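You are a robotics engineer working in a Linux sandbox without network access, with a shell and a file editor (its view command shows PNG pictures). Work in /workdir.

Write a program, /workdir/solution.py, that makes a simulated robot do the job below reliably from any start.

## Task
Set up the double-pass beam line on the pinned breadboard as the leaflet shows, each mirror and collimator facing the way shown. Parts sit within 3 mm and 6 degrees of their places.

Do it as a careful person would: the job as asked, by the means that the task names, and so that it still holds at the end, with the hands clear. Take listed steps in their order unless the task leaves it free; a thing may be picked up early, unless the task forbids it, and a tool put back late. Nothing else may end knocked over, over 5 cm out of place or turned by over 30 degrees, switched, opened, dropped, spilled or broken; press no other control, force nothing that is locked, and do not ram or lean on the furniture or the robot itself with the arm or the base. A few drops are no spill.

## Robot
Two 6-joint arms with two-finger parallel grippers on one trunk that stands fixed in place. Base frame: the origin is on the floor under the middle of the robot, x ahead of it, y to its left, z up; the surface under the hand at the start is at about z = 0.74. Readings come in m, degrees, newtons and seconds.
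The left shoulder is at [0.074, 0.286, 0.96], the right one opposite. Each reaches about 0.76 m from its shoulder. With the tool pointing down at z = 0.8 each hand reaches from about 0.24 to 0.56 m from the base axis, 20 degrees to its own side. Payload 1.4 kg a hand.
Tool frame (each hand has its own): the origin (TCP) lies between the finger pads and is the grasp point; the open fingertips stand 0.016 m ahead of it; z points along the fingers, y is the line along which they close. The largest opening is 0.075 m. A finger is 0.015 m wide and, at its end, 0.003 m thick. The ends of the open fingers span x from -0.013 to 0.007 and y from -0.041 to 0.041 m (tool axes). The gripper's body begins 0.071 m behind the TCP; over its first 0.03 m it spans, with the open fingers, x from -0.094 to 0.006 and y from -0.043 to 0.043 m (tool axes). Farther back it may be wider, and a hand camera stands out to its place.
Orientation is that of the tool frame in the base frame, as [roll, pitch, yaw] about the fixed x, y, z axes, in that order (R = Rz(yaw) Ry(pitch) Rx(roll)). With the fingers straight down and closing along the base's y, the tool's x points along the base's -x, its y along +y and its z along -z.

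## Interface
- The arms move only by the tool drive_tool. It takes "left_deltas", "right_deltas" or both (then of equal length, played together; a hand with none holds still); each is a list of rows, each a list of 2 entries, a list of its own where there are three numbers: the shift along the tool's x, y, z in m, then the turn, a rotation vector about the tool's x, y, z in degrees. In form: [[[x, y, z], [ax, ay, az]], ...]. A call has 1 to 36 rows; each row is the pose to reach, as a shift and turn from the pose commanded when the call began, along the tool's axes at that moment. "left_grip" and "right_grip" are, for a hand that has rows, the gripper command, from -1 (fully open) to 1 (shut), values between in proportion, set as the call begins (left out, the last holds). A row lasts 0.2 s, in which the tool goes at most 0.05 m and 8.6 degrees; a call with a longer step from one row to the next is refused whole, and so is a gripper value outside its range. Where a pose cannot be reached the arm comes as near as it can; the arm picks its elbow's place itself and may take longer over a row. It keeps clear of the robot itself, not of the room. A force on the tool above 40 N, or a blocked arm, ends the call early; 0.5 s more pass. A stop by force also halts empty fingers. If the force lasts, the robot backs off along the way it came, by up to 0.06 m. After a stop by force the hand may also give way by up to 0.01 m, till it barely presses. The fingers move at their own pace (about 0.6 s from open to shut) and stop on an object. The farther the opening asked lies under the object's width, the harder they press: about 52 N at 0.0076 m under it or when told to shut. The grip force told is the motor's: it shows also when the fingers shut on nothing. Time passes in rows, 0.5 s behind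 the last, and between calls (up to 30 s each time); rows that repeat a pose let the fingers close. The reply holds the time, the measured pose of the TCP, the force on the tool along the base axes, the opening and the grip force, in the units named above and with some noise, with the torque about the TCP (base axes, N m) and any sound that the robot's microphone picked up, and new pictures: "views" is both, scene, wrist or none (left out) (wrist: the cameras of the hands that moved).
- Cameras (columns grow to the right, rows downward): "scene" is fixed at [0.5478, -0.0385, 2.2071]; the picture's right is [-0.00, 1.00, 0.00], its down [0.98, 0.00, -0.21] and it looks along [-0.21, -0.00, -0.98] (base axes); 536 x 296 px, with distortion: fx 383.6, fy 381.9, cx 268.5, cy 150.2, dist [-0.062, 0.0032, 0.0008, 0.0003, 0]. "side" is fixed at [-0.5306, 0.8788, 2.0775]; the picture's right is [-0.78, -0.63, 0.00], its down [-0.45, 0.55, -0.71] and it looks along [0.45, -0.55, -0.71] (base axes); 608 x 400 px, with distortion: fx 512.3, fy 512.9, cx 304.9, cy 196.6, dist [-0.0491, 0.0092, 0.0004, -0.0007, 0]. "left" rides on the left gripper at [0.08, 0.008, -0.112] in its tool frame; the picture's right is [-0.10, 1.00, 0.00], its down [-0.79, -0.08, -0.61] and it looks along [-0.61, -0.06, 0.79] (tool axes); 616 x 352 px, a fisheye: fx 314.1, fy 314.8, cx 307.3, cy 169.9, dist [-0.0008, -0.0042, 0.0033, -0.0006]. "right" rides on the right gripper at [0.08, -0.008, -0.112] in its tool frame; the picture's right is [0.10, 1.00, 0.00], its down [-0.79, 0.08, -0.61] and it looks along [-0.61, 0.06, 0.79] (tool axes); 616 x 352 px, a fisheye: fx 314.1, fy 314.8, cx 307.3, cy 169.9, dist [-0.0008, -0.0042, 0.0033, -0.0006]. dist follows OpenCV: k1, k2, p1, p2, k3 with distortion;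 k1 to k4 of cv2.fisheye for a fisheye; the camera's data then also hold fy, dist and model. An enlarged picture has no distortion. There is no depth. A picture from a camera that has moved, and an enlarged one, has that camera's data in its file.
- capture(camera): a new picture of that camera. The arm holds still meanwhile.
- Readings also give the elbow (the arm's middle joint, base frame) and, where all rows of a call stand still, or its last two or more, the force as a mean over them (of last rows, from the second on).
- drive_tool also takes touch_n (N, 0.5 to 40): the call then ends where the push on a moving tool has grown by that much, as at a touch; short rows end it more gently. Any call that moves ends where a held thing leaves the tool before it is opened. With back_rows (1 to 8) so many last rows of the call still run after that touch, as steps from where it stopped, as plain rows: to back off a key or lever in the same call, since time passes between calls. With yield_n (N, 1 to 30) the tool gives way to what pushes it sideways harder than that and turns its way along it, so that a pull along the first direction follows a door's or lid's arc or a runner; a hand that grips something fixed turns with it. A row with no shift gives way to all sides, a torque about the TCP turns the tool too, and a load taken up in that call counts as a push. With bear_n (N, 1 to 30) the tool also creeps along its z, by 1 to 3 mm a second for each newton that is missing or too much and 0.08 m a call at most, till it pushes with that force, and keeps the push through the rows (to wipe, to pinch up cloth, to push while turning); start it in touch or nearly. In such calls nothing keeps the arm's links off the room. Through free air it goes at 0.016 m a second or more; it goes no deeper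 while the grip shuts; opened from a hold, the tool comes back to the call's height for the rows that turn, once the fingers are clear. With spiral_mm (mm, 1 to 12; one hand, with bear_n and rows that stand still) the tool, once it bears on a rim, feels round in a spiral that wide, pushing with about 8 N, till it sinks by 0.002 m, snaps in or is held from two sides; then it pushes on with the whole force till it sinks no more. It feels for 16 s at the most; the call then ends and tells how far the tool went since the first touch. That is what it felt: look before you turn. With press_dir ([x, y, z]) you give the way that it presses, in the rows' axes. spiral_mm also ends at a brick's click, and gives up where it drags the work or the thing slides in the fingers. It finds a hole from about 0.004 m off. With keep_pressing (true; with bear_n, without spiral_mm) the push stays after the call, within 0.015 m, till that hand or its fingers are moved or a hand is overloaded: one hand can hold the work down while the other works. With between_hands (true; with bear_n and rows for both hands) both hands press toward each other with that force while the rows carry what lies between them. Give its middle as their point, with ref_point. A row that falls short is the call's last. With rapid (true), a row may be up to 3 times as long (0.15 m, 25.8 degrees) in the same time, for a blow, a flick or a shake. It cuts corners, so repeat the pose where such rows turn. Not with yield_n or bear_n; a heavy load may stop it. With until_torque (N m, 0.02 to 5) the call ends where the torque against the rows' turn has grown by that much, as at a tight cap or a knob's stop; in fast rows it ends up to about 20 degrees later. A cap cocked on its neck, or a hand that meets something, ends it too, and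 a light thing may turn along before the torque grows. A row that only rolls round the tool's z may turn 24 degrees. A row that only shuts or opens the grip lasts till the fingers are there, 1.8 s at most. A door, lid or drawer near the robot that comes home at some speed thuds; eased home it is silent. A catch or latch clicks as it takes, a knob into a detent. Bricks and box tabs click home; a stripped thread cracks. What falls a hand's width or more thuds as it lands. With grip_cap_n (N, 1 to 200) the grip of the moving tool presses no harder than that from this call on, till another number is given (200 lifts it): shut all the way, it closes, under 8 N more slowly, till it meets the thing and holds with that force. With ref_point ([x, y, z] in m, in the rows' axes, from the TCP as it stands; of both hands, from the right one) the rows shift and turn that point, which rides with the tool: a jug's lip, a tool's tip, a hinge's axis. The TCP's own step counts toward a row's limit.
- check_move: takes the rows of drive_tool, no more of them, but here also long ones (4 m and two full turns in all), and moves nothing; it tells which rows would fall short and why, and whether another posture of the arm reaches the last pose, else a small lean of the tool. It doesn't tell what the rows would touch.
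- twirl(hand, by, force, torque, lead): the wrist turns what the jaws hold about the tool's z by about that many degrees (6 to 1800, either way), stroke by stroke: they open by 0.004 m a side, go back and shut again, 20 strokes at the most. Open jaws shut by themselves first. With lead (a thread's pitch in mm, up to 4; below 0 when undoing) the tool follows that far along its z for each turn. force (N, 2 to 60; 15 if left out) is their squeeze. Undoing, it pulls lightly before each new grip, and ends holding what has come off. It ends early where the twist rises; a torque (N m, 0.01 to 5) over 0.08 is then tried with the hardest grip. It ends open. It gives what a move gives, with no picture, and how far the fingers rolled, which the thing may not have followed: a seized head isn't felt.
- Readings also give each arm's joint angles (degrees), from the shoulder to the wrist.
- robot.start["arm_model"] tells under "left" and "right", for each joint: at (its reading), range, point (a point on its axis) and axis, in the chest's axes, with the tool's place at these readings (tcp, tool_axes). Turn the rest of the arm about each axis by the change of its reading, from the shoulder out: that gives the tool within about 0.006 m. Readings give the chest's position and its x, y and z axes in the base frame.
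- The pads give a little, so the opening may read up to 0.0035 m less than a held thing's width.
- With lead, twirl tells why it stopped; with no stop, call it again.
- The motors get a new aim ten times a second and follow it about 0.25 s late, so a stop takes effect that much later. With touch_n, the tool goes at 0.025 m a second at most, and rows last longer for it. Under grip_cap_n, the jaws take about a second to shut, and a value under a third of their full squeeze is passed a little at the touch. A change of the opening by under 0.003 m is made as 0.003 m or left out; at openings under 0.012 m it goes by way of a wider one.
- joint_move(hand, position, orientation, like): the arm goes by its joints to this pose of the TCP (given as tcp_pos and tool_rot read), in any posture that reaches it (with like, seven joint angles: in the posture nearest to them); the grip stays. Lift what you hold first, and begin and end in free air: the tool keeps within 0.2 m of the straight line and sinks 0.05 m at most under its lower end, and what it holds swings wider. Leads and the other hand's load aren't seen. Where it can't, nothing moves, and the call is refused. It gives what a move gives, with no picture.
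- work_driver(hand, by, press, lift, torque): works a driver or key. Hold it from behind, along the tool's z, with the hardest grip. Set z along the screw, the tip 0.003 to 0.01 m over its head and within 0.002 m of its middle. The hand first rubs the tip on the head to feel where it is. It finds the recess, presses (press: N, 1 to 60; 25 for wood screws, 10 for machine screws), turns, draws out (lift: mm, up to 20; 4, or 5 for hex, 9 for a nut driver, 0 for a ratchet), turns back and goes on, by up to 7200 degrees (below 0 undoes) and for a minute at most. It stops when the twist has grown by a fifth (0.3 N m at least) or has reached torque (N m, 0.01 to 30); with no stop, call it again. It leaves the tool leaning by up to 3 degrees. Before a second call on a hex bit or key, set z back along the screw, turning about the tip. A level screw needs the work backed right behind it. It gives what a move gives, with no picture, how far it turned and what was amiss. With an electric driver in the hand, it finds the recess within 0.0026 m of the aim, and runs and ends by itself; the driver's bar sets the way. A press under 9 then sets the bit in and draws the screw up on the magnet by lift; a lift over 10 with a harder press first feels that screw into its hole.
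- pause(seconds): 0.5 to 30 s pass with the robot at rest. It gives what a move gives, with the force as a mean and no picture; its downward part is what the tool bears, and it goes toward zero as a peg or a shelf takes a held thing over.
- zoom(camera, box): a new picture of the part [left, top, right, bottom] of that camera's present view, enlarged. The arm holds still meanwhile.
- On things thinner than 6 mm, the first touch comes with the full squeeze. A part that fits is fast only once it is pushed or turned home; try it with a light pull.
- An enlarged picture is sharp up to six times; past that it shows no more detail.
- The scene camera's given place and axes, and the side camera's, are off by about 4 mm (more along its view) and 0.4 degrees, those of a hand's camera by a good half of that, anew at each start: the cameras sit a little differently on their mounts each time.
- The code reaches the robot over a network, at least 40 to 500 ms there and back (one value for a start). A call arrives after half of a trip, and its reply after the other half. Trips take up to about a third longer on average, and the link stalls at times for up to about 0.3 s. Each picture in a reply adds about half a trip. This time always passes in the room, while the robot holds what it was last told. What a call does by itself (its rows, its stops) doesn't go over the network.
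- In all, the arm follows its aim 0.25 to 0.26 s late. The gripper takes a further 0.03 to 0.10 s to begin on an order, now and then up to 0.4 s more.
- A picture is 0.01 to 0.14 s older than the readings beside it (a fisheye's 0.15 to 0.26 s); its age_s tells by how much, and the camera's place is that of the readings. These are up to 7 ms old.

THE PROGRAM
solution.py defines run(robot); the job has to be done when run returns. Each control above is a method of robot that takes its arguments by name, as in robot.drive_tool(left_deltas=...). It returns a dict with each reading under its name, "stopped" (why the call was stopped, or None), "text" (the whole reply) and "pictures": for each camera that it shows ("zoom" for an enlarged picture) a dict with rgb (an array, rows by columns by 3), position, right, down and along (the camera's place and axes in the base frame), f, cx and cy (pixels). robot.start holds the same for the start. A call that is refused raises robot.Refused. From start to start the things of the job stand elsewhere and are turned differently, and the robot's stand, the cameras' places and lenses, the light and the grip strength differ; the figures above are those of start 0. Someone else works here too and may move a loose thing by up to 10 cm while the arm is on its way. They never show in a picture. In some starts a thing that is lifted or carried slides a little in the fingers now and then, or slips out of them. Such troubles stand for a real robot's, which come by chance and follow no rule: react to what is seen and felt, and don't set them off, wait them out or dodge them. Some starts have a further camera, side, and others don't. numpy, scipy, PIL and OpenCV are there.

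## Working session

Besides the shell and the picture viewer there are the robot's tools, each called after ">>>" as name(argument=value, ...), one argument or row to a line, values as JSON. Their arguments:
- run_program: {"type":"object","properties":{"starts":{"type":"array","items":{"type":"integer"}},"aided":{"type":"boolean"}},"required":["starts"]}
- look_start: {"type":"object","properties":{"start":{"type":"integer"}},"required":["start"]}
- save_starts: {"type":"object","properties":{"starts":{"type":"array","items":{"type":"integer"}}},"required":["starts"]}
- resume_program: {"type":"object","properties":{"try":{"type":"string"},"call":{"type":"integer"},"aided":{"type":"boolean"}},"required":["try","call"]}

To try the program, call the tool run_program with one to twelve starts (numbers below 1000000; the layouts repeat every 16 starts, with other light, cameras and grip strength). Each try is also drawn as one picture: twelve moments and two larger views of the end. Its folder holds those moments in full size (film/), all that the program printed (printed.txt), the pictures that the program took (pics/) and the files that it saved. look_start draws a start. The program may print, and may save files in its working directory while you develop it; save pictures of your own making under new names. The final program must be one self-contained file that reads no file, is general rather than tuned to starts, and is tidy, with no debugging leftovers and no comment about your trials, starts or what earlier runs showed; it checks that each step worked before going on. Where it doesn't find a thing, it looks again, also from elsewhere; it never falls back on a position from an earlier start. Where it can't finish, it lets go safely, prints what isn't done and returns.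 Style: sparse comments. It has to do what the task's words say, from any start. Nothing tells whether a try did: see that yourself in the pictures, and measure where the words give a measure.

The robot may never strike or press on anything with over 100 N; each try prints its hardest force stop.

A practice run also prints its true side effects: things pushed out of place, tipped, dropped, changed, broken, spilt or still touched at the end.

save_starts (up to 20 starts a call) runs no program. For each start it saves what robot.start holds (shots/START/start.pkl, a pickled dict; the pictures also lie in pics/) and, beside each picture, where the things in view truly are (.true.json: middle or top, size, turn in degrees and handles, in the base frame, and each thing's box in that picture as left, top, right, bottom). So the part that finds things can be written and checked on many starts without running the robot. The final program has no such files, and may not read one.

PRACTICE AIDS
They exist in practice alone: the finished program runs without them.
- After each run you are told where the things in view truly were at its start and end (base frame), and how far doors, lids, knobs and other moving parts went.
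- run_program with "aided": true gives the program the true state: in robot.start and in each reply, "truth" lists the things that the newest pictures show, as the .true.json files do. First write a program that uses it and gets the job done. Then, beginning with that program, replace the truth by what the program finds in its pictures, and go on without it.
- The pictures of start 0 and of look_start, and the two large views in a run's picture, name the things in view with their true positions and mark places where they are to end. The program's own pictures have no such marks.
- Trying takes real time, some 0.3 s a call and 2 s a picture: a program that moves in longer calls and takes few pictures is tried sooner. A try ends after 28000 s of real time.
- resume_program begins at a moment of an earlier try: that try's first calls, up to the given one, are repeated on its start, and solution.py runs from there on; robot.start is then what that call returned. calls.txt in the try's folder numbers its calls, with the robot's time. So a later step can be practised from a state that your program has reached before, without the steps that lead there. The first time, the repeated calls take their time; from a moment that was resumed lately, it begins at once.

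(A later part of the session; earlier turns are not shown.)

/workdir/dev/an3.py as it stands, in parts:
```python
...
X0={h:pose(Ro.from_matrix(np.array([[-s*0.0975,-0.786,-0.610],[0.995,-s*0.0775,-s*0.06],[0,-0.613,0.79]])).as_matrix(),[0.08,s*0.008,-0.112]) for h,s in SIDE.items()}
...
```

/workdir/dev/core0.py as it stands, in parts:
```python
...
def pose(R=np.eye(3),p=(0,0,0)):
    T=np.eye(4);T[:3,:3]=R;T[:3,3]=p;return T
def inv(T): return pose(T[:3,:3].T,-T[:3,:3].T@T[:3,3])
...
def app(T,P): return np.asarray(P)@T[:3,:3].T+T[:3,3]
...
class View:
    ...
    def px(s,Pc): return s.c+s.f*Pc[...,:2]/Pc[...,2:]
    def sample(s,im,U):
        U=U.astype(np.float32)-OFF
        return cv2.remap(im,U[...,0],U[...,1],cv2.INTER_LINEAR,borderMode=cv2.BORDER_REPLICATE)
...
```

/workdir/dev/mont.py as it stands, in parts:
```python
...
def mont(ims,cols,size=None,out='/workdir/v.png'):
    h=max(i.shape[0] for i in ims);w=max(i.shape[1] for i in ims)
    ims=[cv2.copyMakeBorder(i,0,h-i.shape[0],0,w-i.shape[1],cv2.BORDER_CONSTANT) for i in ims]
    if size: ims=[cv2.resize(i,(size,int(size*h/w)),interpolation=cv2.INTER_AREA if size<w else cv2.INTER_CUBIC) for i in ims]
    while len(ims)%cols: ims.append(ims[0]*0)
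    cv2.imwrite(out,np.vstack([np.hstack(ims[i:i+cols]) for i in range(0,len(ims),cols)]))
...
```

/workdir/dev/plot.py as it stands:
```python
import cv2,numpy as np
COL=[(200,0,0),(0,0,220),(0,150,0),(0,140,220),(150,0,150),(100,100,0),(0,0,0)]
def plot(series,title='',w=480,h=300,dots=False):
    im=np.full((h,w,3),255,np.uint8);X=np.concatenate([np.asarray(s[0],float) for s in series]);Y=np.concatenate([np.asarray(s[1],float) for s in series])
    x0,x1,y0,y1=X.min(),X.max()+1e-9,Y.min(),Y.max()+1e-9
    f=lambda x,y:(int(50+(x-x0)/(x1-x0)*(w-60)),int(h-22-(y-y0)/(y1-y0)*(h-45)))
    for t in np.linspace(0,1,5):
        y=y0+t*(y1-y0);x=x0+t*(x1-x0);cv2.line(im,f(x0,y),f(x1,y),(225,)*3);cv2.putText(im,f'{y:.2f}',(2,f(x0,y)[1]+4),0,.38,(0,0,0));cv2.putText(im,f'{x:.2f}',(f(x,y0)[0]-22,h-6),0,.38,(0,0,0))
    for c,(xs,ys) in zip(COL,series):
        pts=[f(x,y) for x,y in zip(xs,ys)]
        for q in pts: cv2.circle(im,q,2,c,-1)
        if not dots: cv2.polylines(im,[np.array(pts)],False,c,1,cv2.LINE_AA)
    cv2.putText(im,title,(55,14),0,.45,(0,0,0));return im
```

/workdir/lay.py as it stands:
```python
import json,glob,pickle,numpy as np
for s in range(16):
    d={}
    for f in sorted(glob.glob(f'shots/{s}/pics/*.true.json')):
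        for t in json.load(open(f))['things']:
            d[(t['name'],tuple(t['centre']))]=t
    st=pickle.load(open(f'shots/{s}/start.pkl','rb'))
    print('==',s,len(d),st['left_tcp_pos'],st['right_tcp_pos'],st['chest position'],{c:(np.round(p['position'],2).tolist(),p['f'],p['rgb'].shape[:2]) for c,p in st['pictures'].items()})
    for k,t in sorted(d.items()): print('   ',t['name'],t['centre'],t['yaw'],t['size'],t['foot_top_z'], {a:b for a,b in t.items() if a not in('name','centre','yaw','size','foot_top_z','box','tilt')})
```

```bash
cd /workdir; cat dev/an3.py dev/an4.py dev/bboard.py dev/an1.py dev/mont.py; cat solution.py; python3 lay.py | head -70
```

```text
import pickle,sys
from core0 import *
from kin import *
from scipy.optimize import least_squares
def chain(hand,q,z0=0.96):
    s=SIDE[hand];q=np.radians(q);r=lambda ax,a:Ro.from_rotvec(np.eye(3)[ax]*a).as_matrix()
    P=[np.array([0.06,0.3*s,z0])];A=[np.array([0,0,-s])]
    R=r(2,-s*q[0]);P.append(P[0]+R@[0.02,0,0]);A.append(R[:,1])
    R=R@r(1,q[1]);P.append(P[1]+R@[0,0,0.264]);A.append(R[:,1])
    R=R@r(1,q[2]-np.pi/2);P.append(P[2]+R@[0.245,0,0.06]);A.append(R[:,1])
    R=R@r(1,q[3]);P.append(P[3]+R@[0.074,0,0]);A.append(s*R[:,2])
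    R=R@r(2,s*(q[4]-np.pi/2));P.append(P[4]);A.append(-s*R[:,0]);R=R@r(0,-s*q[5])
    return np.array(P),np.array(A),pose(R@np.array([[0,0,1],[0,1,0],[-1,0,0.]]),P[4]+R@[0.1663,0,-0.044])
def torque(h,q):
    P,A,T=chain(h,q);M=[(1,1.4,(P[1]+P[2])/2),(2,1.0,(P[2]+P[3])/2),(3,0.45,(P[3]+P[4])/2),(4,0.35,P[4]),(5,0.7,app(T,[-0.025,0,-0.09]))]
    return np.array([sum(A[j]@np.cross(c-P[j],[0,0,-9.81*m]) for k,m,c in M if k>=j) for j in range(6)])
X0={h:pose(Ro.from_matrix(np.array([[-s*0.0975,-0.786,-0.610],[0.995,-s*0.0775,-s*0.06],[0,-0.613,0.79]])).as_matrix(),[0.08,s*0.008,-0.112]) for h,s in SIDE.items()}
if __name__=='__main__':
  for run in ['007_start0','007_start10']:
    b,O=pickle.load(open(f'cal_{run}.pkl','rb'));O=[o for o in O if o['tag']=='cal']
    for h in SIDE:
        o=[o for o in O if o['h']==h]
        print(np.mean([inv(pose(Ro.from_euler('xyz',e['read'][h+'_tool_rot'],degrees=True).as_matrix(),e['read'][h+'_tcp_pos']))@e['cam'] for e in o],0)[:3].round(4).tolist())
    for o in O:
        T=o['cam']@inv(X0[o['h']]);o['q']=ik(o['h'],T[:3,:3],T[:3,3])[0];o['tau']=torque(o['h'],o['q']);o['lag']=ik(o['h'],*o['cmd'])[0]-o['q']
    for mode in range(3):
        def res(x):
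            B=pose(rz(x[3]),b+x[:3]/1000);r=[]
            for o in O:
                y=x[4:28] if o['h']=='left' else x[28:]
                q=o['q']+y[:6]+(y[6:12]*o['tau'] if mode>0 else 0)+(y[18:24]*np.tanh(o['lag']/0.4) if mode>1 else 0)
                E=inv(chain(o['h'],q)[2]@X0[o['h']]@twist(y[12:18]*[.001,.001,.001,.01745,.01745,.01745]))@B@inv(o['T'])
                r.append(np.r_[E[:3,3]*1000,Ro.from_matrix(E[:3,:3]).as_rotvec(degrees=True)*4])
            return np.r_[np.ravel(r),x/np.r_[20,20,5,1,np.tile(np.r_[[3]*6,[1]*6,2,2,2,.3,.3,.3,[.5]*6],2)]]
        s=least_squares(res,np.zeros(52),loss='soft_l1');r=s.fun[:-52].reshape(-1,6)
        print(run,mode,'rms',r.std(0)/[1,1,1,4,4,4],'board',b+s.x[:3]/1000,s.x[3])
        if mode:
          for y in(s.x[4:28],s.x[28:]): print('  bias',y[:6],'sag',y[6:12],'\n      cam',y[12:18],'bl',y[18:])
  print(np.array([o['tau'] for o in O]).mean(0))
  for o in O[:8]:print(o['lag'])
from an3 import *
for run in ['007_start0','007_start10']:
    b,O=pickle.load(open(f'cal_{run}.pkl','rb'));O=[o for o in O if o['tag']=='cal']
    for o in O:
        T=o['cam']@inv(X0[o['h']]);o['q']=ik(o['h'],T[:3,:3],T[:3,3])[0];o['tau']=torque(o['h'],o['q']);o['lag']=ik(o['h'],*o['cmd'])[0]-o['q']
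    for h in SIDE:
      for mode in range(2):
        def res(y,raw=False):
            B=pose(Ro.from_rotvec(y[27:30],degrees=True).as_matrix(),b+y[24:27]/1000);r=[]
            for o in O:
                if o['h']!=h: continue
                q=o['q']+y[:6]+(y[6:12]*o['tau'])+(y[18:24]*np.tanh(o['lag']/0.4) if mode else 0)
                C=chain(o['h'],q)[2]@X0[o['h']]@twist(y[12:18]*[.001,.001,.001,.01745,.01745,.01745])@o['T']
                r.append(np.r_[(C[:3,3]-B[:3,3])*1000,Ro.from_matrix(C[:3,:3]@B[:3,:3].T).as_rotvec(degrees=True)*4])
            return np.r_[np.ravel(r),y/np.r_[[3]*6,[1]*6,2,2,2,.3,.3,.3,[.5]*6,30,30,30,1,1,1]]
        s=least_squares(res,np.zeros(30),loss='soft_l1');r=s.fun[:-30].reshape(-1,6);y=s.x
        print(run,h,mode,'rms',r.std(0)/[1,1,1,4,4,4],'board',b+y[24:27]/1000,y[27:])
        if mode: print('  bias',y[:6],'sag',y[6:12],'\n      cam',y[12:18],'bl',y[18:24])
import pickle
from core0 import *
from mont import mont
L=pickle.load(open('../runs/005_start0/log.pkl','rb'))
def bl(p):
    S=[];
    def seg(a,b,kind,n):
        t=(np.arange(n)+.5)/n;a=np.array(a,float);b=np.array(b,float)
        for k in t:S.append((*(a+(b-a)*k),0,*((b-a)/np.linalg.norm(b-a)),0,kind))
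    st=[(43,168-42*k) for k in range(9)]+[(p['nx'],p['n%d'%k]) for k in range(4)]
    for x,y in st:
        for s in(1,-1):
            seg((x-25,y+s*p['w']),(x+25,y+s*p['w']),0,12);seg((x+s*p['l']+p['o'],y-11),(x+s*p['l']+p['o'],y+11),0,6)
    seg((p['rx'],166),(p['rx'],-166),1,60);seg((p['rx2'],40),(p['rx2'],-166),1,40);seg((40,p['ry']),(-40,p['ry']),1,15)
    seg((p['x1'],190),(p['x1'],-190),2,50);seg((75,p['y1']),(-75,p['y1']),2,30);seg((75,p['y0']),(-75,p['y0']),2,30);seg((p['x0'],190),(p['x0'],-190),2,50)
    S=np.array(S);return S[:,:3]/1000,S[:,3:6],S[:,6]
p=dict(nx=-43.,n0=42.,n1=-21.,n2=-84.,n3=-168.,w=13.,l=28.,o=0.,rx=43.,rx2=-43.,ry=42.,x1=78.,x0=-78.,y1=193.,y0=-193.)
E=[L[i] for i in(1,2,6,7,8,9,11)];Vs=[View(e['pic']) for e in E]
def meas(v,T,r,P,D,K):
    Pc,u,d,n=v.lines(T,P,D);g=np.where(K[:,None]==2,v.profile(u,d,n,r+1),v.profile(u,d,n,r+1,4))
    e,w=peaks(g,r*.7,0.02,0.08);w*=((u>6)&(u<610)).all(1)&(Pc[:,2]>0.02)
    return (e,w)+jac(v,T,P,Pc,n)
Ts=[]
for v in Vs:
    T=inv(v.T)@pose(np.eye(3),[0.453,-0.057,0.75]);P,D,K=bl(p)
    g=v.im[...,0];m=cv2.GaussianBlur(np.clip(g-cv2.medianBlur((g*200).astype(np.uint8),15)/200,0,.1).astype(np.float32),(0,0),3);best=(-1,)
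    for a in np.arange(-4,4.1,.4):
      for b in np.arange(-4,4.1,.4):
        for c in(-2,-1,0,1,2):
            T1=pose(Ro.from_rotvec([a,b,c],degrees=True).as_matrix())@T;u=v.px(app(T1,P[K<2]));ok=((u>0)&(u<615)).all(1)
            s=v.sample(m,u[ok][None]).sum()
            if s>best[0]:best=(s,T1)
    Ts.append(best[1])
keys=list(p)
for it,r in enumerate([14,12,10,8,6,6,4,4,3,3,3,2,2,2]):
    P,D,K=bl(p);dP=np.array([(bl(dict(p,**{k:p[k]+.01}))[0]-P)/.01 for k in keys]);N=len(keys)+6*len(E);Js=[];es=[];ws=[]
    for i,(v,T) in enumerate(zip(Vs,Ts)):
        e,w,J,g=meas(v,T,r,P,D,K);F=np.zeros((len(e),N));F[:,:len(keys)]=np.einsum('kni,ni->nk',dP,g);F[:,len(keys)+6*i:][:,:6]=J;Js.append(F);es.append(e);ws.append(w)
    F=np.vstack(Js);e=np.concatenate(es);w=np.concatenate(ws);x=np.zeros(N);pr=np.r_[[30 if it<4 else 1]*len(keys),np.tile([30,30,30,5,5,5.],len(E))]
    for _ in range(4):
        ww=w/(1+((e-F@x)/max(0.6,r*0.3))**2)**2;x=np.linalg.solve(F.T@(F*ww[:,None])+np.diag(pr**2*r),F.T@(ww*e))
    for i,k in enumerate(keys):p[k]+=x[i]
    Ts=[T@twist(x[len(keys)+6*i:][:6]) for i,T in enumerate(Ts)]
print({k:round(float(v),2) for k,v in p.items()},np.median(abs(e-F@x)[w>.5]))
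ims=[]
for v,T in zip(Vs,Ts):
    B=v.T@T;print(B[:3,3],Ro.from_matrix(B[:3,:3]).as_rotvec(degrees=True))
v,T=Vs[5],Ts[5];im=cv2.resize(v.rgb[:,:,::-1],None,fx=3,fy=3,interpolation=cv2.INTER_CUBIC)
pins=[(0.043+s*0.0215,0.168-.042*k,z) for k in range(9) for s in(1,-1) for z in(0,.006,.008)]
for x,y in v.px(app(T,np.vstack([bl(p)[0],pins]))): cv2.circle(im,(int((x+.5)*3*8-4),int((y+.5)*3*8-4)),12,(0,255,0),-1,cv2.LINE_AA,3)
cv2.imwrite('../v.png',im[400:1300,:1500])
pickle.dump(Ts,open('bT.pkl','wb'))
import pickle,sys
from core0 import *
from kin import *
src=open('bboard.py').read();exec(src[src.index('def bl(p)'):src.index('p=dict(nx')]);exec(src[src.index('def meas'):src.index('Ts=[]')])
p=dict(nx=-43.,n0=42.,n1=-21.,n2=-84.,n3=-168.,w=12.86,l=27.86,o=0.,rx=43.,rx2=-43.,ry=42.,x1=79.,x0=-79.,y1=194.,y0=-194.)
P,D,K=bl(p)
def locate(v,T,search=True):
    if search:
        g=v.im[...,0];m=cv2.GaussianBlur(np.clip(g-cv2.medianBlur((g*200).astype(np.uint8),15)/200,0,.1).astype(np.float32),(0,0),2.5);best=(-1,)
        m=m*(cv2.medianBlur((g*200).astype(np.uint8),15)<135)
        sh=np.stack(np.meshgrid(np.arange(-60,61,3),np.arange(-60,61,3)),-1).reshape(-1,1,2)
        for a in(-3,0,3):
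          for b in(-3,0,3):
            for c in(-3,-1.5,0,1.5,3):
                T1=T@pose(Ro.from_rotvec([a,b,c],degrees=True).as_matrix());Pc=app(T1,P[K<2]);u=v.px(Pc);ok=((u>30)&(u<585)).all(1)&(Pc[:,2]>.02)
                s=v.sample(m.astype(np.float32),u[ok][None]+sh).sum(1)
                if s.max()>best[0]:best=(s.max(),T1,sh[s.argmax(),0],Pc[ok].mean(0))
        _,T,sft,c=best;T=pose(p=np.r_[sft*c[2]/v.f,0])@T
    for r in[14,12,10,8,6,6,4,4,3,2,2]:
        e,w,J,g=meas(v,T,r,P,D,K);x=np.zeros(6)
        for _ in range(4):
            ww=w/(1+((e-J@x)/max(0.6,r*0.3))**2)**2;x=np.linalg.solve(J.T@(J*ww[:,None])+np.diag(np.array([30,30,30,5,5,5.])**2*r),J.T@(ww*e))
        T=T@twist(x)
    return T,ww.sum()
if __name__=='__main__':
  for run in sys.argv[1:]:
    L=pickle.load(open(f'../runs/{run}/log.pkl','rb'));b=pickle.load(open(f'../runs/{run}/b.pkl','rb'));out=[]
    for e in L:
        v=View(e['pic']);T,s=locate(v,inv(v.T)@pose(p=b));out.append(dict(tag=e['tag'],h=e['cam'],cam=v.T,T=T,s=s,read=e['read'],cmd=e['cmd'][e['cam']]))
    pickle.dump((b,out),open(f'cal_{run}.pkl','wb'));print([int(o['s']) for o in out])
import sys,cv2,numpy as np,glob
def mont(ims,cols,size=None,out='/workdir/v.png'):
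    h=max(i.shape[0] for i in ims);w=max(i.shape[1] for i in ims)
    ims=[cv2.copyMakeBorder(i,0,h-i.shape[0],0,w-i.shape[1],cv2.BORDER_CONSTANT) for i in ims]
    if size: ims=[cv2.resize(i,(size,int(size*h/w)),interpolation=cv2.INTER_AREA if size<w else cv2.INTER_CUBIC) for i in ims]
    while len(ims)%cols: ims.append(ims[0]*0)
    cv2.imwrite(out,np.vstack([np.hstack(ims[i:i+cols]) for i in range(0,len(ims),cols)]))
if __name__=='__main__':
    cols=int(sys.argv[1]);size=int(sys.argv[2]);mont([cv2.imread(f) for f in sys.argv[3:]],cols,size)
import sys; sys.path.insert(0,'/workdir/dev')
from hx import *
def run(robot):
    x=H(robot)
    park={'left':[0.3,0.45,0.95],'right':[0.3,-0.45,0.95]}
    for h in SIDE: x.jm(h,tool(0),park[h])
    P=np.array([0.36,-0.08,0.87])
    x.jm('right',tool(0),P)
    R=tool(-90,52.4);p=np.array([0.36,0.16,0.89]);print(ik('left',R,p))
    x.jm('left',R,p);x.go('left',R,p,hold=2)
    for yaw,g in [(0,-1),(90,-1),(90,1),(-60,1),(45,0)]:
        Rr=tool(yaw);Pp=P+Rr@[0.044,0,0]*(yaw!=0)
        x.go('right',Rr,Pp,hold=3,grip=g)
        x.zoom_at('left',Pp+[0,0,0.06],160,'grip');x.zoom_at('left',Pp+[0,0,0.02],60,'tip')
    x.jm('left',tool(0),park['left'])
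    x.jm('right',tool(0,10),[0.42,-0.1,0.86])
    for g in [1,0.6,0.2,-0.2,-1]:
        x.go('right',*x.cmd['right'],hold=3,grip=g)
        x.zoom('right',[188,70,428,310],'fingers',width=x.last['right_width'])
    x.save()
== 0 16 [0.2699, 0.0549, 0.9593] [0.3262, -0.2216, 0.9832] [-0.0001, 0.0001, 0.96] {'scene': ([0.55, -0.04, 2.21], 383.6, (296, 536)), 'right': ([0.25, -0.23, 1.09], 314.1, (352, 616)), 'left': ([0.19, 0.06, 1.07], 314.1, (352, 616)), 'side': ([-0.53, 0.88, 2.08], 512.3, (400, 608))}
    end mirror [0.472, 0.277, 0.763] -162.0 [0.028, 0.054, 0.046] [0.74, 0.786] {}
    folding mirror [0.329, -0.214, 0.763] 61.0 [0.033, 0.054, 0.046] [0.74, 0.786] {}
    framed lens [0.489, -0.326, 0.77] -90.0 [0.006, 0.026, 0.048] [0.746, 0.794] {}
    half-wave plate [0.489, -0.374, 0.77] -90.0 [0.006, 0.026, 0.048] [0.746, 0.794] {}
    input collimator [0.378, 0.308, 0.763] 151.0 [0.032, 0.054, 0.046] [0.74, 0.786] {}
    iris mount [0.57, 0.077, 0.767] -5.0 [0.024, 0.054, 0.054] [0.74, 0.794] {}
    isolator [0.306, 0.056, 0.762] -73.0 [0.028, 0.054, 0.044] [0.74, 0.784] {}
    modulator [0.245, -0.396, 0.766] -67.0 [0.024, 0.054, 0.052] [0.74, 0.792] {}
    output collimator [0.319, -0.357, 0.763] 174.0 [0.032, 0.054, 0.046] [0.74, 0.786] {}
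    quarter-wave plate [0.417, -0.326, 0.77] -90.0 [0.006, 0.026, 0.048] [0.746, 0.794] {}
    shutter block [0.235, -0.036, 0.763] -138.0 [0.024, 0.054, 0.046] [0.74, 0.786] {}
    slotted holder [0.246, 0.275, 0.757] -73.0 [0.024, 0.054, 0.034] [0.74, 0.774] {}
    slotted holder [0.277, -0.095, 0.757] 80.0 [0.024, 0.054, 0.034] [0.74, 0.774] {}
    slotted holder [0.385, 0.176, 0.757] -15.0 [0.024, 0.054, 0.034] [0.74, 0.774] {}
    slotted holder [0.467, 0.196, 0.757] -153.0 [0.024, 0.054, 0.034] [0.74, 0.774] {}
    splitter block [0.293, 0.169, 0.762] 0.0 [0.024, 0.054, 0.045] [0.74, 0.785] {}
== 1 16 [0.3168, 0.0956, 0.9588] [0.3427, -0.1961, 0.9581] [-0.0, 0.0, 0.9599] {'scene': ([0.71, 0.06, 1.73], 313.3, (296, 536)), 'right': ([0.26, -0.21, 1.07], 314.1, (352, 616)), 'left': ([0.24, 0.11, 1.07], 314.1, (352, 616)), 'side': ([0.23, -0.4, 1.61], 395.3, (400, 608))}
    end mirror [0.306, 0.242, 0.763] 8.0 [0.028, 0.054, 0.046] [0.74, 0.786] {}
    folding mirror [0.356, -0.242, 0.763] 139.0 [0.033, 0.054, 0.046] [0.74, 0.786] {}
    framed lens [0.539, -0.226, 0.77] -90.0 [0.006, 0.026, 0.048] [0.746, 0.794] {}
    half-wave plate [0.539, -0.274, 0.77] -90.0 [0.006, 0.026, 0.048] [0.746, 0.794] {}
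    input collimator [0.622, -0.057, 0.763] 20.0 [0.032, 0.054, 0.046] [0.74, 0.786] {}
    iris mount [0.374, 0.223, 0.767] -165.0 [0.024, 0.054, 0.054] [0.74, 0.794] {}
    isolator [0.279, -0.2, 0.762] -14.0 [0.028, 0.054, 0.044] [0.74, 0.784] {}
    modulator [0.352, -0.053, 0.766] -179.0 [0.024, 0.054, 0.052] [0.74, 0.792] {}
    output collimator [0.273, -0.125, 0.763] -130.0 [0.032, 0.054, 0.046] [0.74, 0.786] {}
    quarter-wave plate [0.467, -0.226, 0.77] -90.0 [0.006, 0.026, 0.048] [0.746, 0.794] {}
    shutter block [0.439, 0.302, 0.763] -132.0 [0.024, 0.054, 0.046] [0.74, 0.786] {}
    slotted holder [0.36, 0.046, 0.757] 27.0 [0.024, 0.054, 0.034] [0.74, 0.774] {}
    slotted holder [0.372, 0.416, 0.757] 58.0 [0.024, 0.054, 0.034] [0.74, 0.774] {}
    slotted holder [0.532, 0.307, 0.757] 48.0 [0.024, 0.054, 0.034] [0.74, 0.774] {}
    slotted holder [0.608, 0.256, 0.757] -152.0 [0.024, 0.054, 0.034] [0.74, 0.774] {}
    splitter block [0.373, 0.127, 0.762] 130.0 [0.024, 0.054, 0.045] [0.74, 0.785] {}
== 2 16 [0.269, 0.4517, 0.9568] [0.2538, -0.4714, 1.0188] [-0.0, -0.0, 0.9601] {'scene': ([0.23, -0.12, 1.85], 241.7, (296, 536)), 'right': ([0.18, -0.48, 1.13], 314.1, (352, 616)), 'left': ([0.19, 0.46, 1.07], 314.1, (352, 616)), 'side': ([0.32, 0.64, 1.62], 425.3, (400, 608))}
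    end mirror [0.436, 0.296, 0.763] 135.0 [0.028, 0.054, 0.046] [0.74, 0.786] {}
    folding mirror [0.32, -0.216, 0.763] -137.0 [0.033, 0.054, 0.046] [0.74, 0.786] {}
    framed lens [0.589, -0.276, 0.77] -90.0 [0.006, 0.026, 0.048] [0.746, 0.794] {}
    half-wave plate [0.589, -0.324, 0.77] -90.0 [0.006, 0.026, 0.048] [0.746, 0.794] {}
    input collimator [0.701, 0.263, 0.763] -1.0 [0.032, 0.054, 0.046] [0.74, 0.786] {}
    iris mount [0.356, 0.036, 0.767] -77.0 [0.024, 0.054, 0.054] [0.74, 0.794] {}
    isolator [0.389, -0.033, 0.762] -32.0 [0.028, 0.054, 0.044] [0.74, 0.784] {}
    modulator [0.396, -0.355, 0.766] 106.0 [0.024, 0.054, 0.052] [0.74, 0.792] {}
    output collimator [0.419, -0.243, 0.763] -153.0 [0.032, 0.054, 0.046] [0.74, 0.786] {}
    quarter-wave plate [0.517, -0.276, 0.77] -90.0 [0.006, 0.026, 0.048] [0.746, 0.794] {}
    shutter block [0.36, -0.136, 0.763] -42.0 [0.024, 0.054, 0.046] [0.74, 0.786] {}
    slotted holder [0.399, 0.143, 0.757] 11.0 [0.024, 0.054, 0.034] [0.74, 0.774] {}
    slotted holder [0.419, 0.217, 0.757] 58.0 [0.024, 0.054, 0.034] [0.74, 0.774] {}
    slotted holder [0.446, 0.065, 0.757] -56.0 [0.024, 0.054, 0.034] [0.74, 0.774] {}
    slotted holder [0.534, 0.336, 0.757] -2.0 [0.024, 0.054, 0.034] [0.74, 0.774] {}
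    splitter block [0.335, 0.172, 0.762] -156.0 [0.024, 0.054, 0.045] [0.74, 0.785] {}
== 3 16 [0.2748, 0.0171, 0.9605] [0.2946, -0.2681, 1.0169] [-0.0002, -0.0002, 0.96] {'scene': ([0.54, -0.29, 2.08], 377.4, (296, 536)), 'right': ([0.21, -0.28, 1.13], 314.1, (352, 616)), 'left': ([0.19, 0.03, 1.07], 314.1, (352, 616)), 'side': ([0.11, -0.95, 1.72], 512.3, (400, 608))}
    end mirror [0.476, 0.129, 0.763] 75.0 [0.028, 0.054, 0.046] [0.74, 0.786] {}
    folding mirror [0.257, -0.427, 0.763] 74.0 [0.033, 0.054, 0.046] [0.74, 0.786] {}
    framed lens [0.489, -0.376, 0.77] -90.0 [0.006, 0.026, 0.048] [0.746, 0.794] {}
    half-wave plate [0.489, -0.424, 0.77] -90.0 [0.006, 0.026, 0.048] [0.746, 0.794] {}
    input collimator [0.578, 0.104, 0.763] -88.0 [0.032, 0.054, 0.046] [0.74, 0.786] {}
    iris mount [0.254, 0.004, 0.767] 126.0 [0.024, 0.054, 0.054] [0.74, 0.794] {}
    isolator [0.296, -0.358, 0.762] 41.0 [0.028, 0.054, 0.044] [0.74, 0.784] {}
    modulator [0.313, -0.178, 0.766] 106.0 [0.024, 0.054, 0.052] [0.74, 0.792] {}
    output collimator [0.291, -0.275, 0.763] -143.0 [0.032, 0.054, 0.046] [0.74, 0.786] {}
    quarter-wave plate [0.417, -0.376, 0.77] -90.0 [0.006, 0.026, 0.048] [0.746, 0.794] {}
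    shutter block [0.311, 0.173, 0.763] 178.0 [0.024, 0.054, 0.046] [0.74, 0.786] {}
    slotted holder [0.331, 0.076, 0.757] -101.0 [0.024, 0.054, 0.034] [0.74, 0.774] {}
    slotted holder [0.371, 0.168, 0.757] -4.0 [0.024, 0.054, 0.034] [0.74, 0.774] {}
    slotted holder [0.478, 0.205, 0.757] -112.0 [0.024, 0.054, 0.034] [0.74, 0.774] {}
    slotted holder [0.559, -0.217, 0.757] 175.0 [0.024, 0.054, 0.034] [0.74, 0.774] {}
    splitter block [0.236, -0.145, 0.762] 149.0 [0.024, 0.054, 0.045] [0.74, 0.785] {}
== 4 16 [0.2648, 0.0571, 0.9602] [0.3168, -0.2338, 0.9577] [0.0001, -0.0001, 0.96] {'scene': ([0.72, 0.01, 1.75], 299.5, (296, 536)), 'right': ([0.24, -0.24, 1.07], 314.1, (352, 616)), 'left': ([0.19, 0.07, 1.07], 314.1, (352, 616)), 'side': ([0.15, -1.06, 1.58], 512.3, (400, 608))}
    end mirror [0.32, 0.078, 0.763] -104.0 [0.028, 0.054, 0.046] [0.74, 0.786] {}Traceback (most recent call last):
  File "/workdir/lay.py", line 9, in <module>
    for k,t in sorted(d.items()): print('   ',t['name'],t['centre'],t['yaw'],t['size'],t['foot_top_z'], {a:b for a,b in t.items() if a not in('name','centre','yaw','size','foot_top_z','box','tilt')})
                                  ~~~~~^^^^^^^^^^^^^^^^^^^^^^^^^^^^^^^^^^^^^^^^^^^^^^^^^^^^^^^^^^^^^^^^^^^^^^^^^^^^^^^^^^^^^^^^^^^^^^^^^^^^^^^^^^^^^^^^^^^^^^^^^^^^^^^^^^^^^^^^^^^^^^^^^^^^^^^^^^^^^^^^
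BrokenPipeError: [Errno 32] Broken pipe
```

View /workdir/start0/pics/000_scene.png

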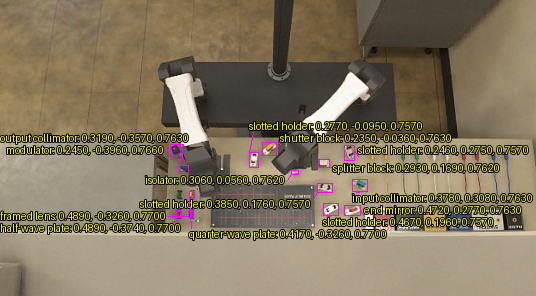

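```bash
cd /workdir; ls start0 start0/pics runs/008_start7 runs/008_start7/* | head -60; cat runs/008_start7/calls.txt | head -30
```

```text
runs/008_start7/calls.txt
runs/008_start7/film.png
runs/008_start7/log.pkl
runs/008_start7/printed.txt
runs/008_start7/solution.py

runs/008_start7:
calls.txt
film
film.png
log.pkl
pics
printed.txt
solution.py

runs/008_start7/film:
00_0s.png
01_6s.png
02_6s.png
03_13s.png
04_22s.png
05_22s.png
06_27s.png
07_27s.png
08_33s.png
09_39s.png
10_39s.png
11_39s.png

runs/008_start7/pics:
000_left.json
000_left.png
000_right.json
000_right.png
000_scene.json
000_scene.png
000_side.json
000_side.png
008_zoom.json
008_zoom.png
009_zoom.json
009_zoom.png
012_zoom.json
012_zoom.png
013_zoom.json
013_zoom.png
015_zoom.json
015_zoom.png
016_zoom.json
016_zoom.png
019_zoom.json
019_zoom.png
020_zoom.json
020_zoom.png
022_zoom.json
022_zoom.png
024_zoom.json
024_zoom.png
028_zoom.json
028_zoom.png
1 1.7 s joint_move
2 2.7 s joint_move
3 4.3 s joint_move
4 5.5 s joint_move
5 6.8 s drive_tool
6 8.3 s drive_tool
7 8.4 s zoom
8 8.8 s zoom
9 12.7 s drive_tool
10 12.9 s zoom
11 13.2 s zoom
12 15.3 s drive_tool
13 15.5 s zoom
14 15.8 s zoom
15 21.6 s drive_tool
16 21.8 s zoom
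17 22.0 s zoom
18 26.6 s drive_tool
19 26.8 s zoom
20 27.0 s zoom
21 28.4 s joint_move
22 29.5 s joint_move
23 31.1 s drive_tool
24 31.3 s zoom
25 33.1 s drive_tool
26 33.3 s zoom
27 35.0 s drive_tool
28 35.3 s zoom
29 37.0 s drive_tool
30 37.2 s zoom
```

```bash
cd /workdir/dev; python3 -c "
import pickle,cv2
from mont import mont
L=pickle.load(open('../runs/008_start7/log.pkl','rb'))
print([(e['tag'],e.get('width')) for e in L])
mont([e['pic']['rgb'][:,:,::-1].copy() for e in L],5,380)
"
```

```text
[('grip', None), ('tip', None), ('grip', None), ('tip', None), ('grip', None), ('tip', None), ('grip', None), ('tip', None), ('grip', None), ('tip', None), ('fingers', 0.0), ('fingers', 0.0151), ('fingers', 0.0299), ('fingers', 0.0449), ('fingers', 0.0751)]
```

View /workdir/v.png

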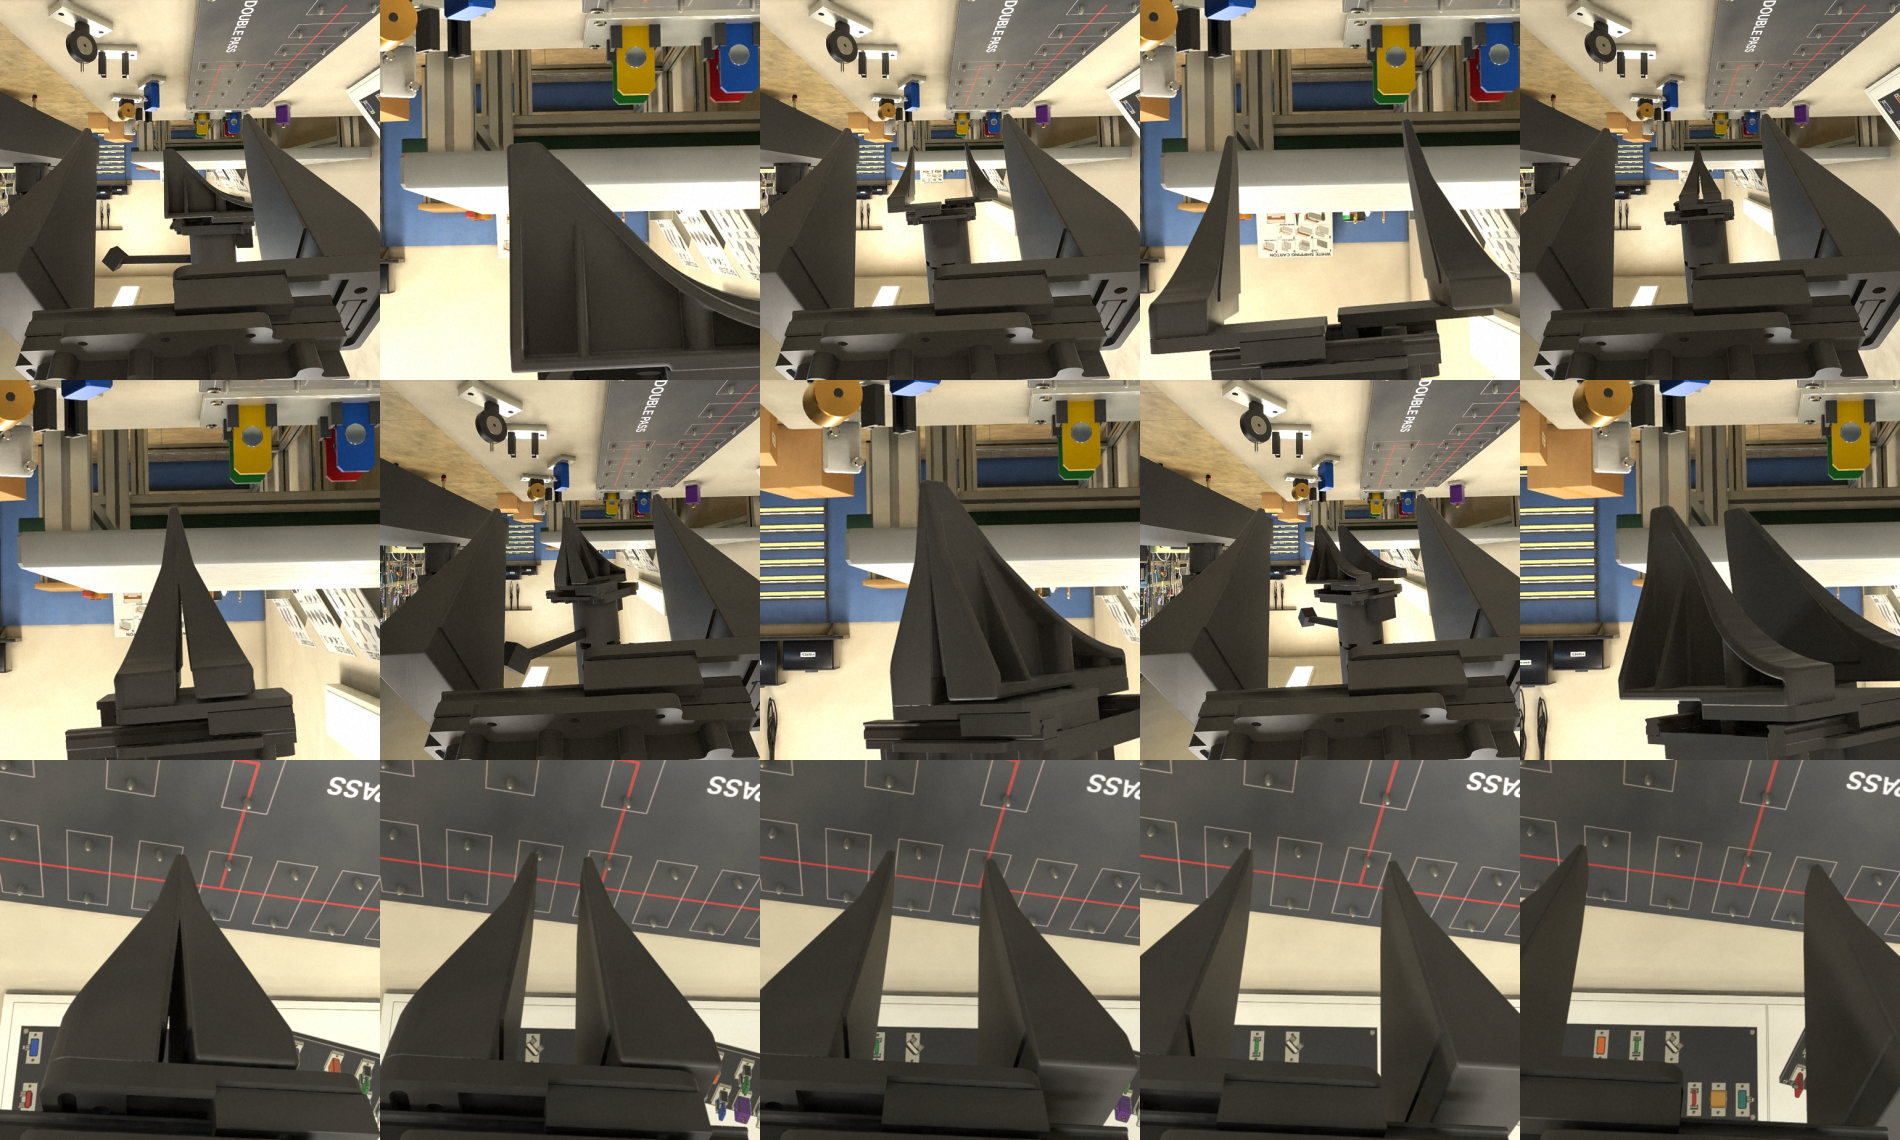

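```bash
cd /workdir/dev; cat an2.py; cat ../runs/007_start0/solution.py; python3 an2.py 2>&1 | head -70
```

```text
import pickle,sys
from core0 import *
from kin import *
from plot import plot
from mont import mont
ims=[]
for run in ['007_start0','007_start10']:
    b,O=pickle.load(open(f'cal_{run}.pkl','rb'));O=[o for o in O if o['tag']=='step'];h='right'
    tcp=lambda o:pose(Ro.from_euler('xyz',o['read'][h+'_tool_rot'],degrees=True).as_matrix(),o['read'][h+'_tcp_pos'])
    X=np.mean([inv(tcp(o))@o['cam'] for o in O],0);print(X.round(5))
    q=lambda T:ik(h,T[:3,:3],T[:3,3])[0]
    qc=np.array([ik(h,*o['cmd'])[0] for o in O]);qr=np.array([q(o['cam']@inv(X)) for o in O]);qt=np.array([q(pose(p=b)@inv(o['T'])@inv(X)) for o in O]);qr0=np.array([q(tcp(o)) for o in O])
    t=np.arange(len(O));print(qc[0],(qt-qr)[0])
    for j in range(6): ims.append(plot([(t,qc[:,j]-qc[0,j]),(t,qr[:,j]-qc[0,j]),(t,qt[:,j]-qc[0,j]-(qt-qr)[0,j]),(t,qr0[:,j]-qc[0,j])],f'{run} j{j+1} cmd blue, read red, true green'))
mont(ims,3)
import sys; sys.path.insert(0,'/workdir/dev')
from hx import *
def run(robot):
    x=H(robot);rng=np.random.default_rng(1)
    T={t['name']:t for t in robot.start['truth']}
    b=np.array(T['framed lens']['centre'])+[-0.039,0.276,-0.02]
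    park={'left':[0.3,0.45,0.95],'right':[0.3,-0.45,0.95]}
    for h in SIDE: x.jm(h,tool(0),park[h])
    h='right'
    p=b+[0.02,-0.08,0.09];R=tool(0,15)
    x.jm(h,R,p+[0,0,0.05]);x.go(h,R,p,hold=1)
    q0,_=ik(h,R,p)
    sc=np.array([.15,.15,.15,.25,.25,.25])
    for k in list(range(0,14))+list(range(14,-14,-1))+list(range(-14,1,2)):
        x.go(h,*fk(h,q0+sc*k))
        x.zoom(h,[188,0,428,240],'step')
    for k in range(3):
        x.last=robot.pause(seconds=1.0);x.zoom(h,[188,0,428,240],'step')
    for h in ['right','left']:
        n=0
        while n<30:
            yaw=rng.uniform(-90,90);lean=rng.uniform(-10,35)
            R=tool(yaw,lean,rng.uniform(-10,10))
            tgt=b+[rng.uniform(-.03,.03),rng.uniform(-.12,.12),0]
            d=R@[-0.35,0,0.937];c=tgt-d*rng.uniform(0.17,0.32);p=c-R@CAMP[h]
            if p[2]<0.84 or c[2]<0.88 or p[0]>b[0]+0.08 or not ok(h,R,p): continue
            try: x.jm(h,R,p+[0,0,0.03])
            except robot.Refused as e: print(e);continue
            x.go(h,R,p,hold=1);n+=1
            x.zoom(h,[168,0,448,280],'cal')
        x.jm(h,tool(0),park[h])
    pickle.dump(b,open('b.pkl','wb'))
    x.save()
[[ 0.097 -0.786 -0.61   0.08 ]
 [ 0.995  0.077  0.06  -0.008]
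 [-0.001 -0.613  0.79  -0.112]
 [ 0.     0.     0.     1.   ]]
[22.547 39.144 83.323 43.634 95.696 21.853] [ 2.843 -2.153  3.716 -2.613  2.425  2.286]
[[ 0.098 -0.786 -0.61   0.079]
 [ 0.995  0.078  0.059 -0.008]
 [ 0.001 -0.613  0.79  -0.112]
 [ 0.     0.     0.     1.   ]]
[36.911 40.998 80.029 46.88  98.942 35.962] [ 1.368 -1.707  4.11  -4.78  -1.817 -0.621]
```

```bash
cd /workdir/dev; cat > fing.py <<'E'
import pickle
from core0 import *
from an3 import X0
L=pickle.load(open('../runs/008_start7/log.pkl','rb'))
from mont import mont
ims=[]
# rectify own-finger views onto plane x=+7mm
for e in L[10:]:
    v=View(e['pic']);y,z=np.meshgrid(np.arange(-60,60,.2),np.arange(25,-75,-.2))
    P=np.stack([0*y+7,y,z],-1)/1000;u=v.px(app(inv(X0['right']),P))
    im=(255*(v.sample(v.rgb,u)[:,:,::-1]/255.)**.6).astype(np.uint8).copy()
    for k in range(-60,61,10): cv2.line(im,(int((k+60)*5),0),(int((k+60)*5),500),(0,255,0) if k else (0,0,255),1)
    for k in range(-70,21,10): cv2.line(im,(0,int((25-k)*5)),(600,int((25-k)*5)),(0,255,0) if k else (0,0,255),1)
    ims.append(im)
e=L[1];v=View(e['pic']);r=e['read'];T=pose(Ro.from_euler('xyz',r['right_tool_rot'],degrees=True).as_matrix(),r['right_tcp_pos'])
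y,z=np.meshgrid(np.arange(-60,60,.2),np.arange(25,-75,-.2));P=np.stack([-y-35,0*y+40,z],-1)/1000;u=v.px(app(inv(v.T)@T,P))
im=(255*(v.sample(v.rgb,u)[:,:,::-1]/255.)**.6).astype(np.uint8).copy()
for k in range(-60,61,10): cv2.line(im,(int((k+60)*5),0),(int((k+60)*5),500),(0,255,0),1)
for k in range(-70,21,10): cv2.line(im,(0,int((25-k)*5)),(600,int((25-k)*5)),(0,255,0),1)
ims.append(im)
mont(ims,3)
E
python3 fing.py
```

```text
(no output)
```

View /workdir/v.png

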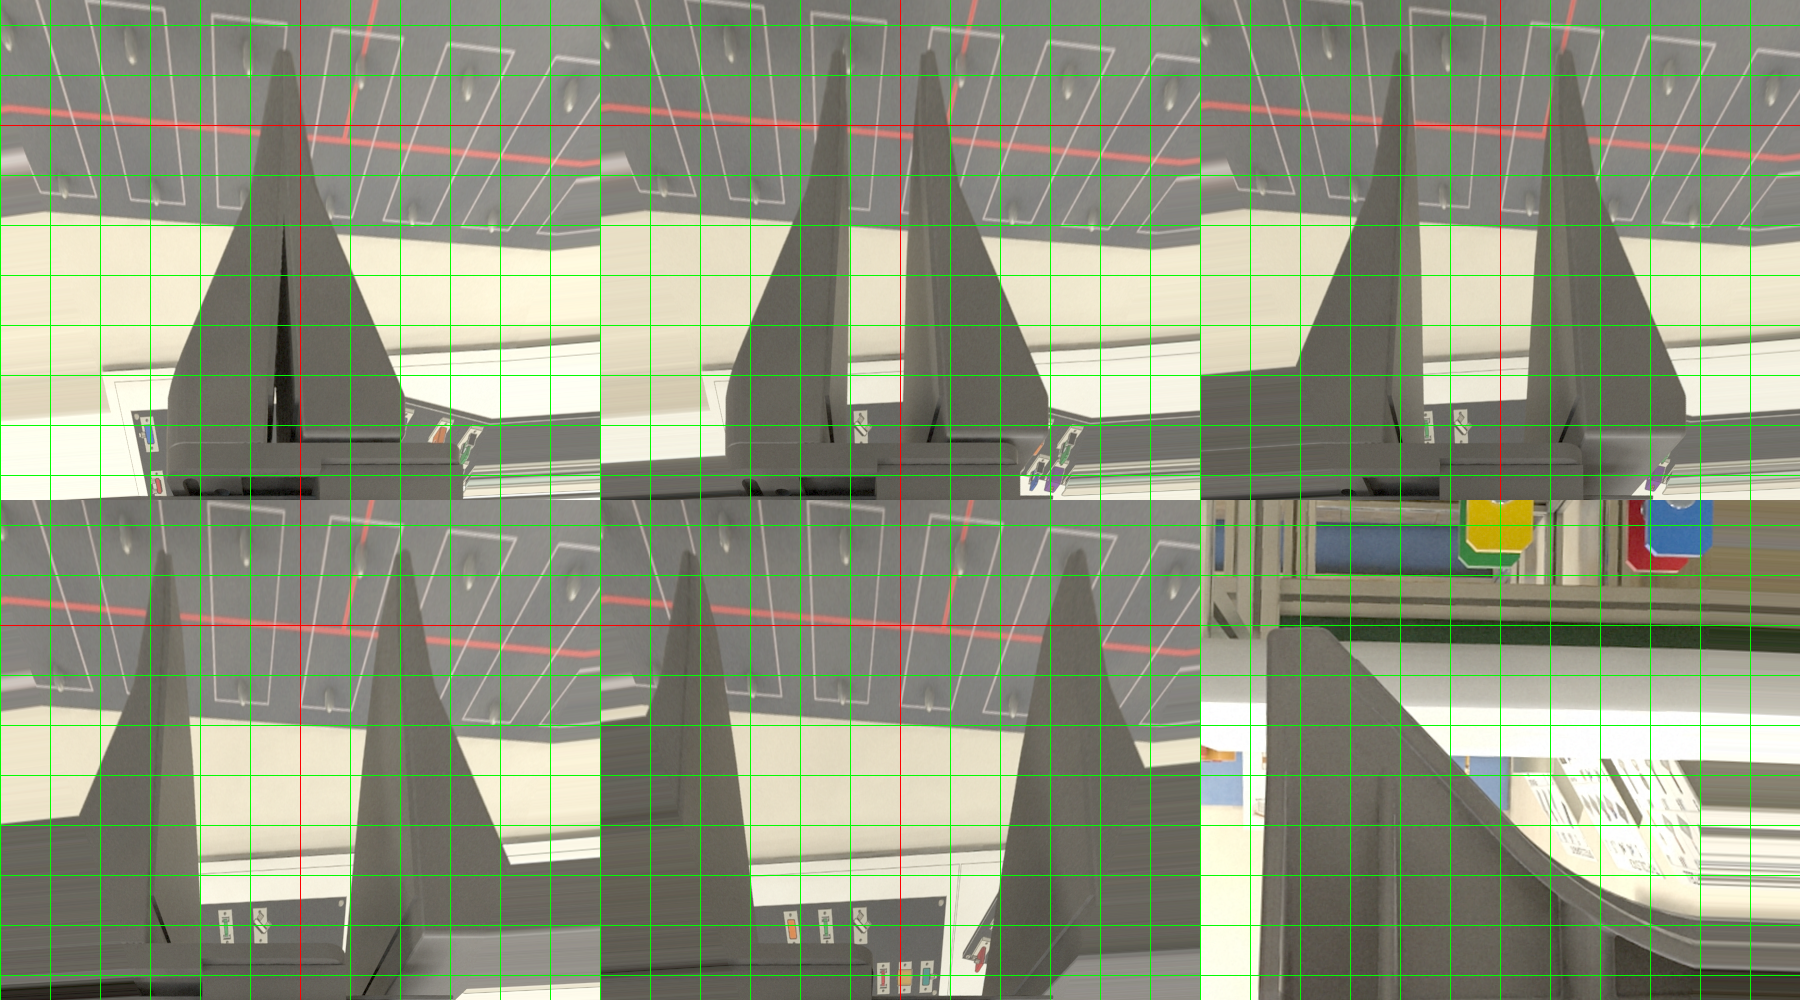

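```bash
cd /workdir/dev; python3 an2.py >/dev/null; cat plot.py
```

```text
import cv2,numpy as np
COL=[(200,0,0),(0,0,220),(0,150,0),(0,140,220),(150,0,150),(100,100,0),(0,0,0)]
def plot(series,title='',w=480,h=300,dots=False):
    im=np.full((h,w,3),255,np.uint8);X=np.concatenate([np.asarray(s[0],float) for s in series]);Y=np.concatenate([np.asarray(s[1],float) for s in series])
    x0,x1,y0,y1=X.min(),X.max()+1e-9,Y.min(),Y.max()+1e-9
    f=lambda x,y:(int(50+(x-x0)/(x1-x0)*(w-60)),int(h-22-(y-y0)/(y1-y0)*(h-45)))
    for t in np.linspace(0,1,5):
        y=y0+t*(y1-y0);x=x0+t*(x1-x0);cv2.line(im,f(x0,y),f(x1,y),(225,)*3);cv2.putText(im,f'{y:.2f}',(2,f(x0,y)[1]+4),0,.38,(0,0,0));cv2.putText(im,f'{x:.2f}',(f(x,y0)[0]-22,h-6),0,.38,(0,0,0))
    for c,(xs,ys) in zip(COL,series):
        pts=[f(x,y) for x,y in zip(xs,ys)]
        for q in pts: cv2.circle(im,q,2,c,-1)
        if not dots: cv2.polylines(im,[np.array(pts)],False,c,1,cv2.LINE_AA)
    cv2.putText(im,title,(55,14),0,.45,(0,0,0));return im
```

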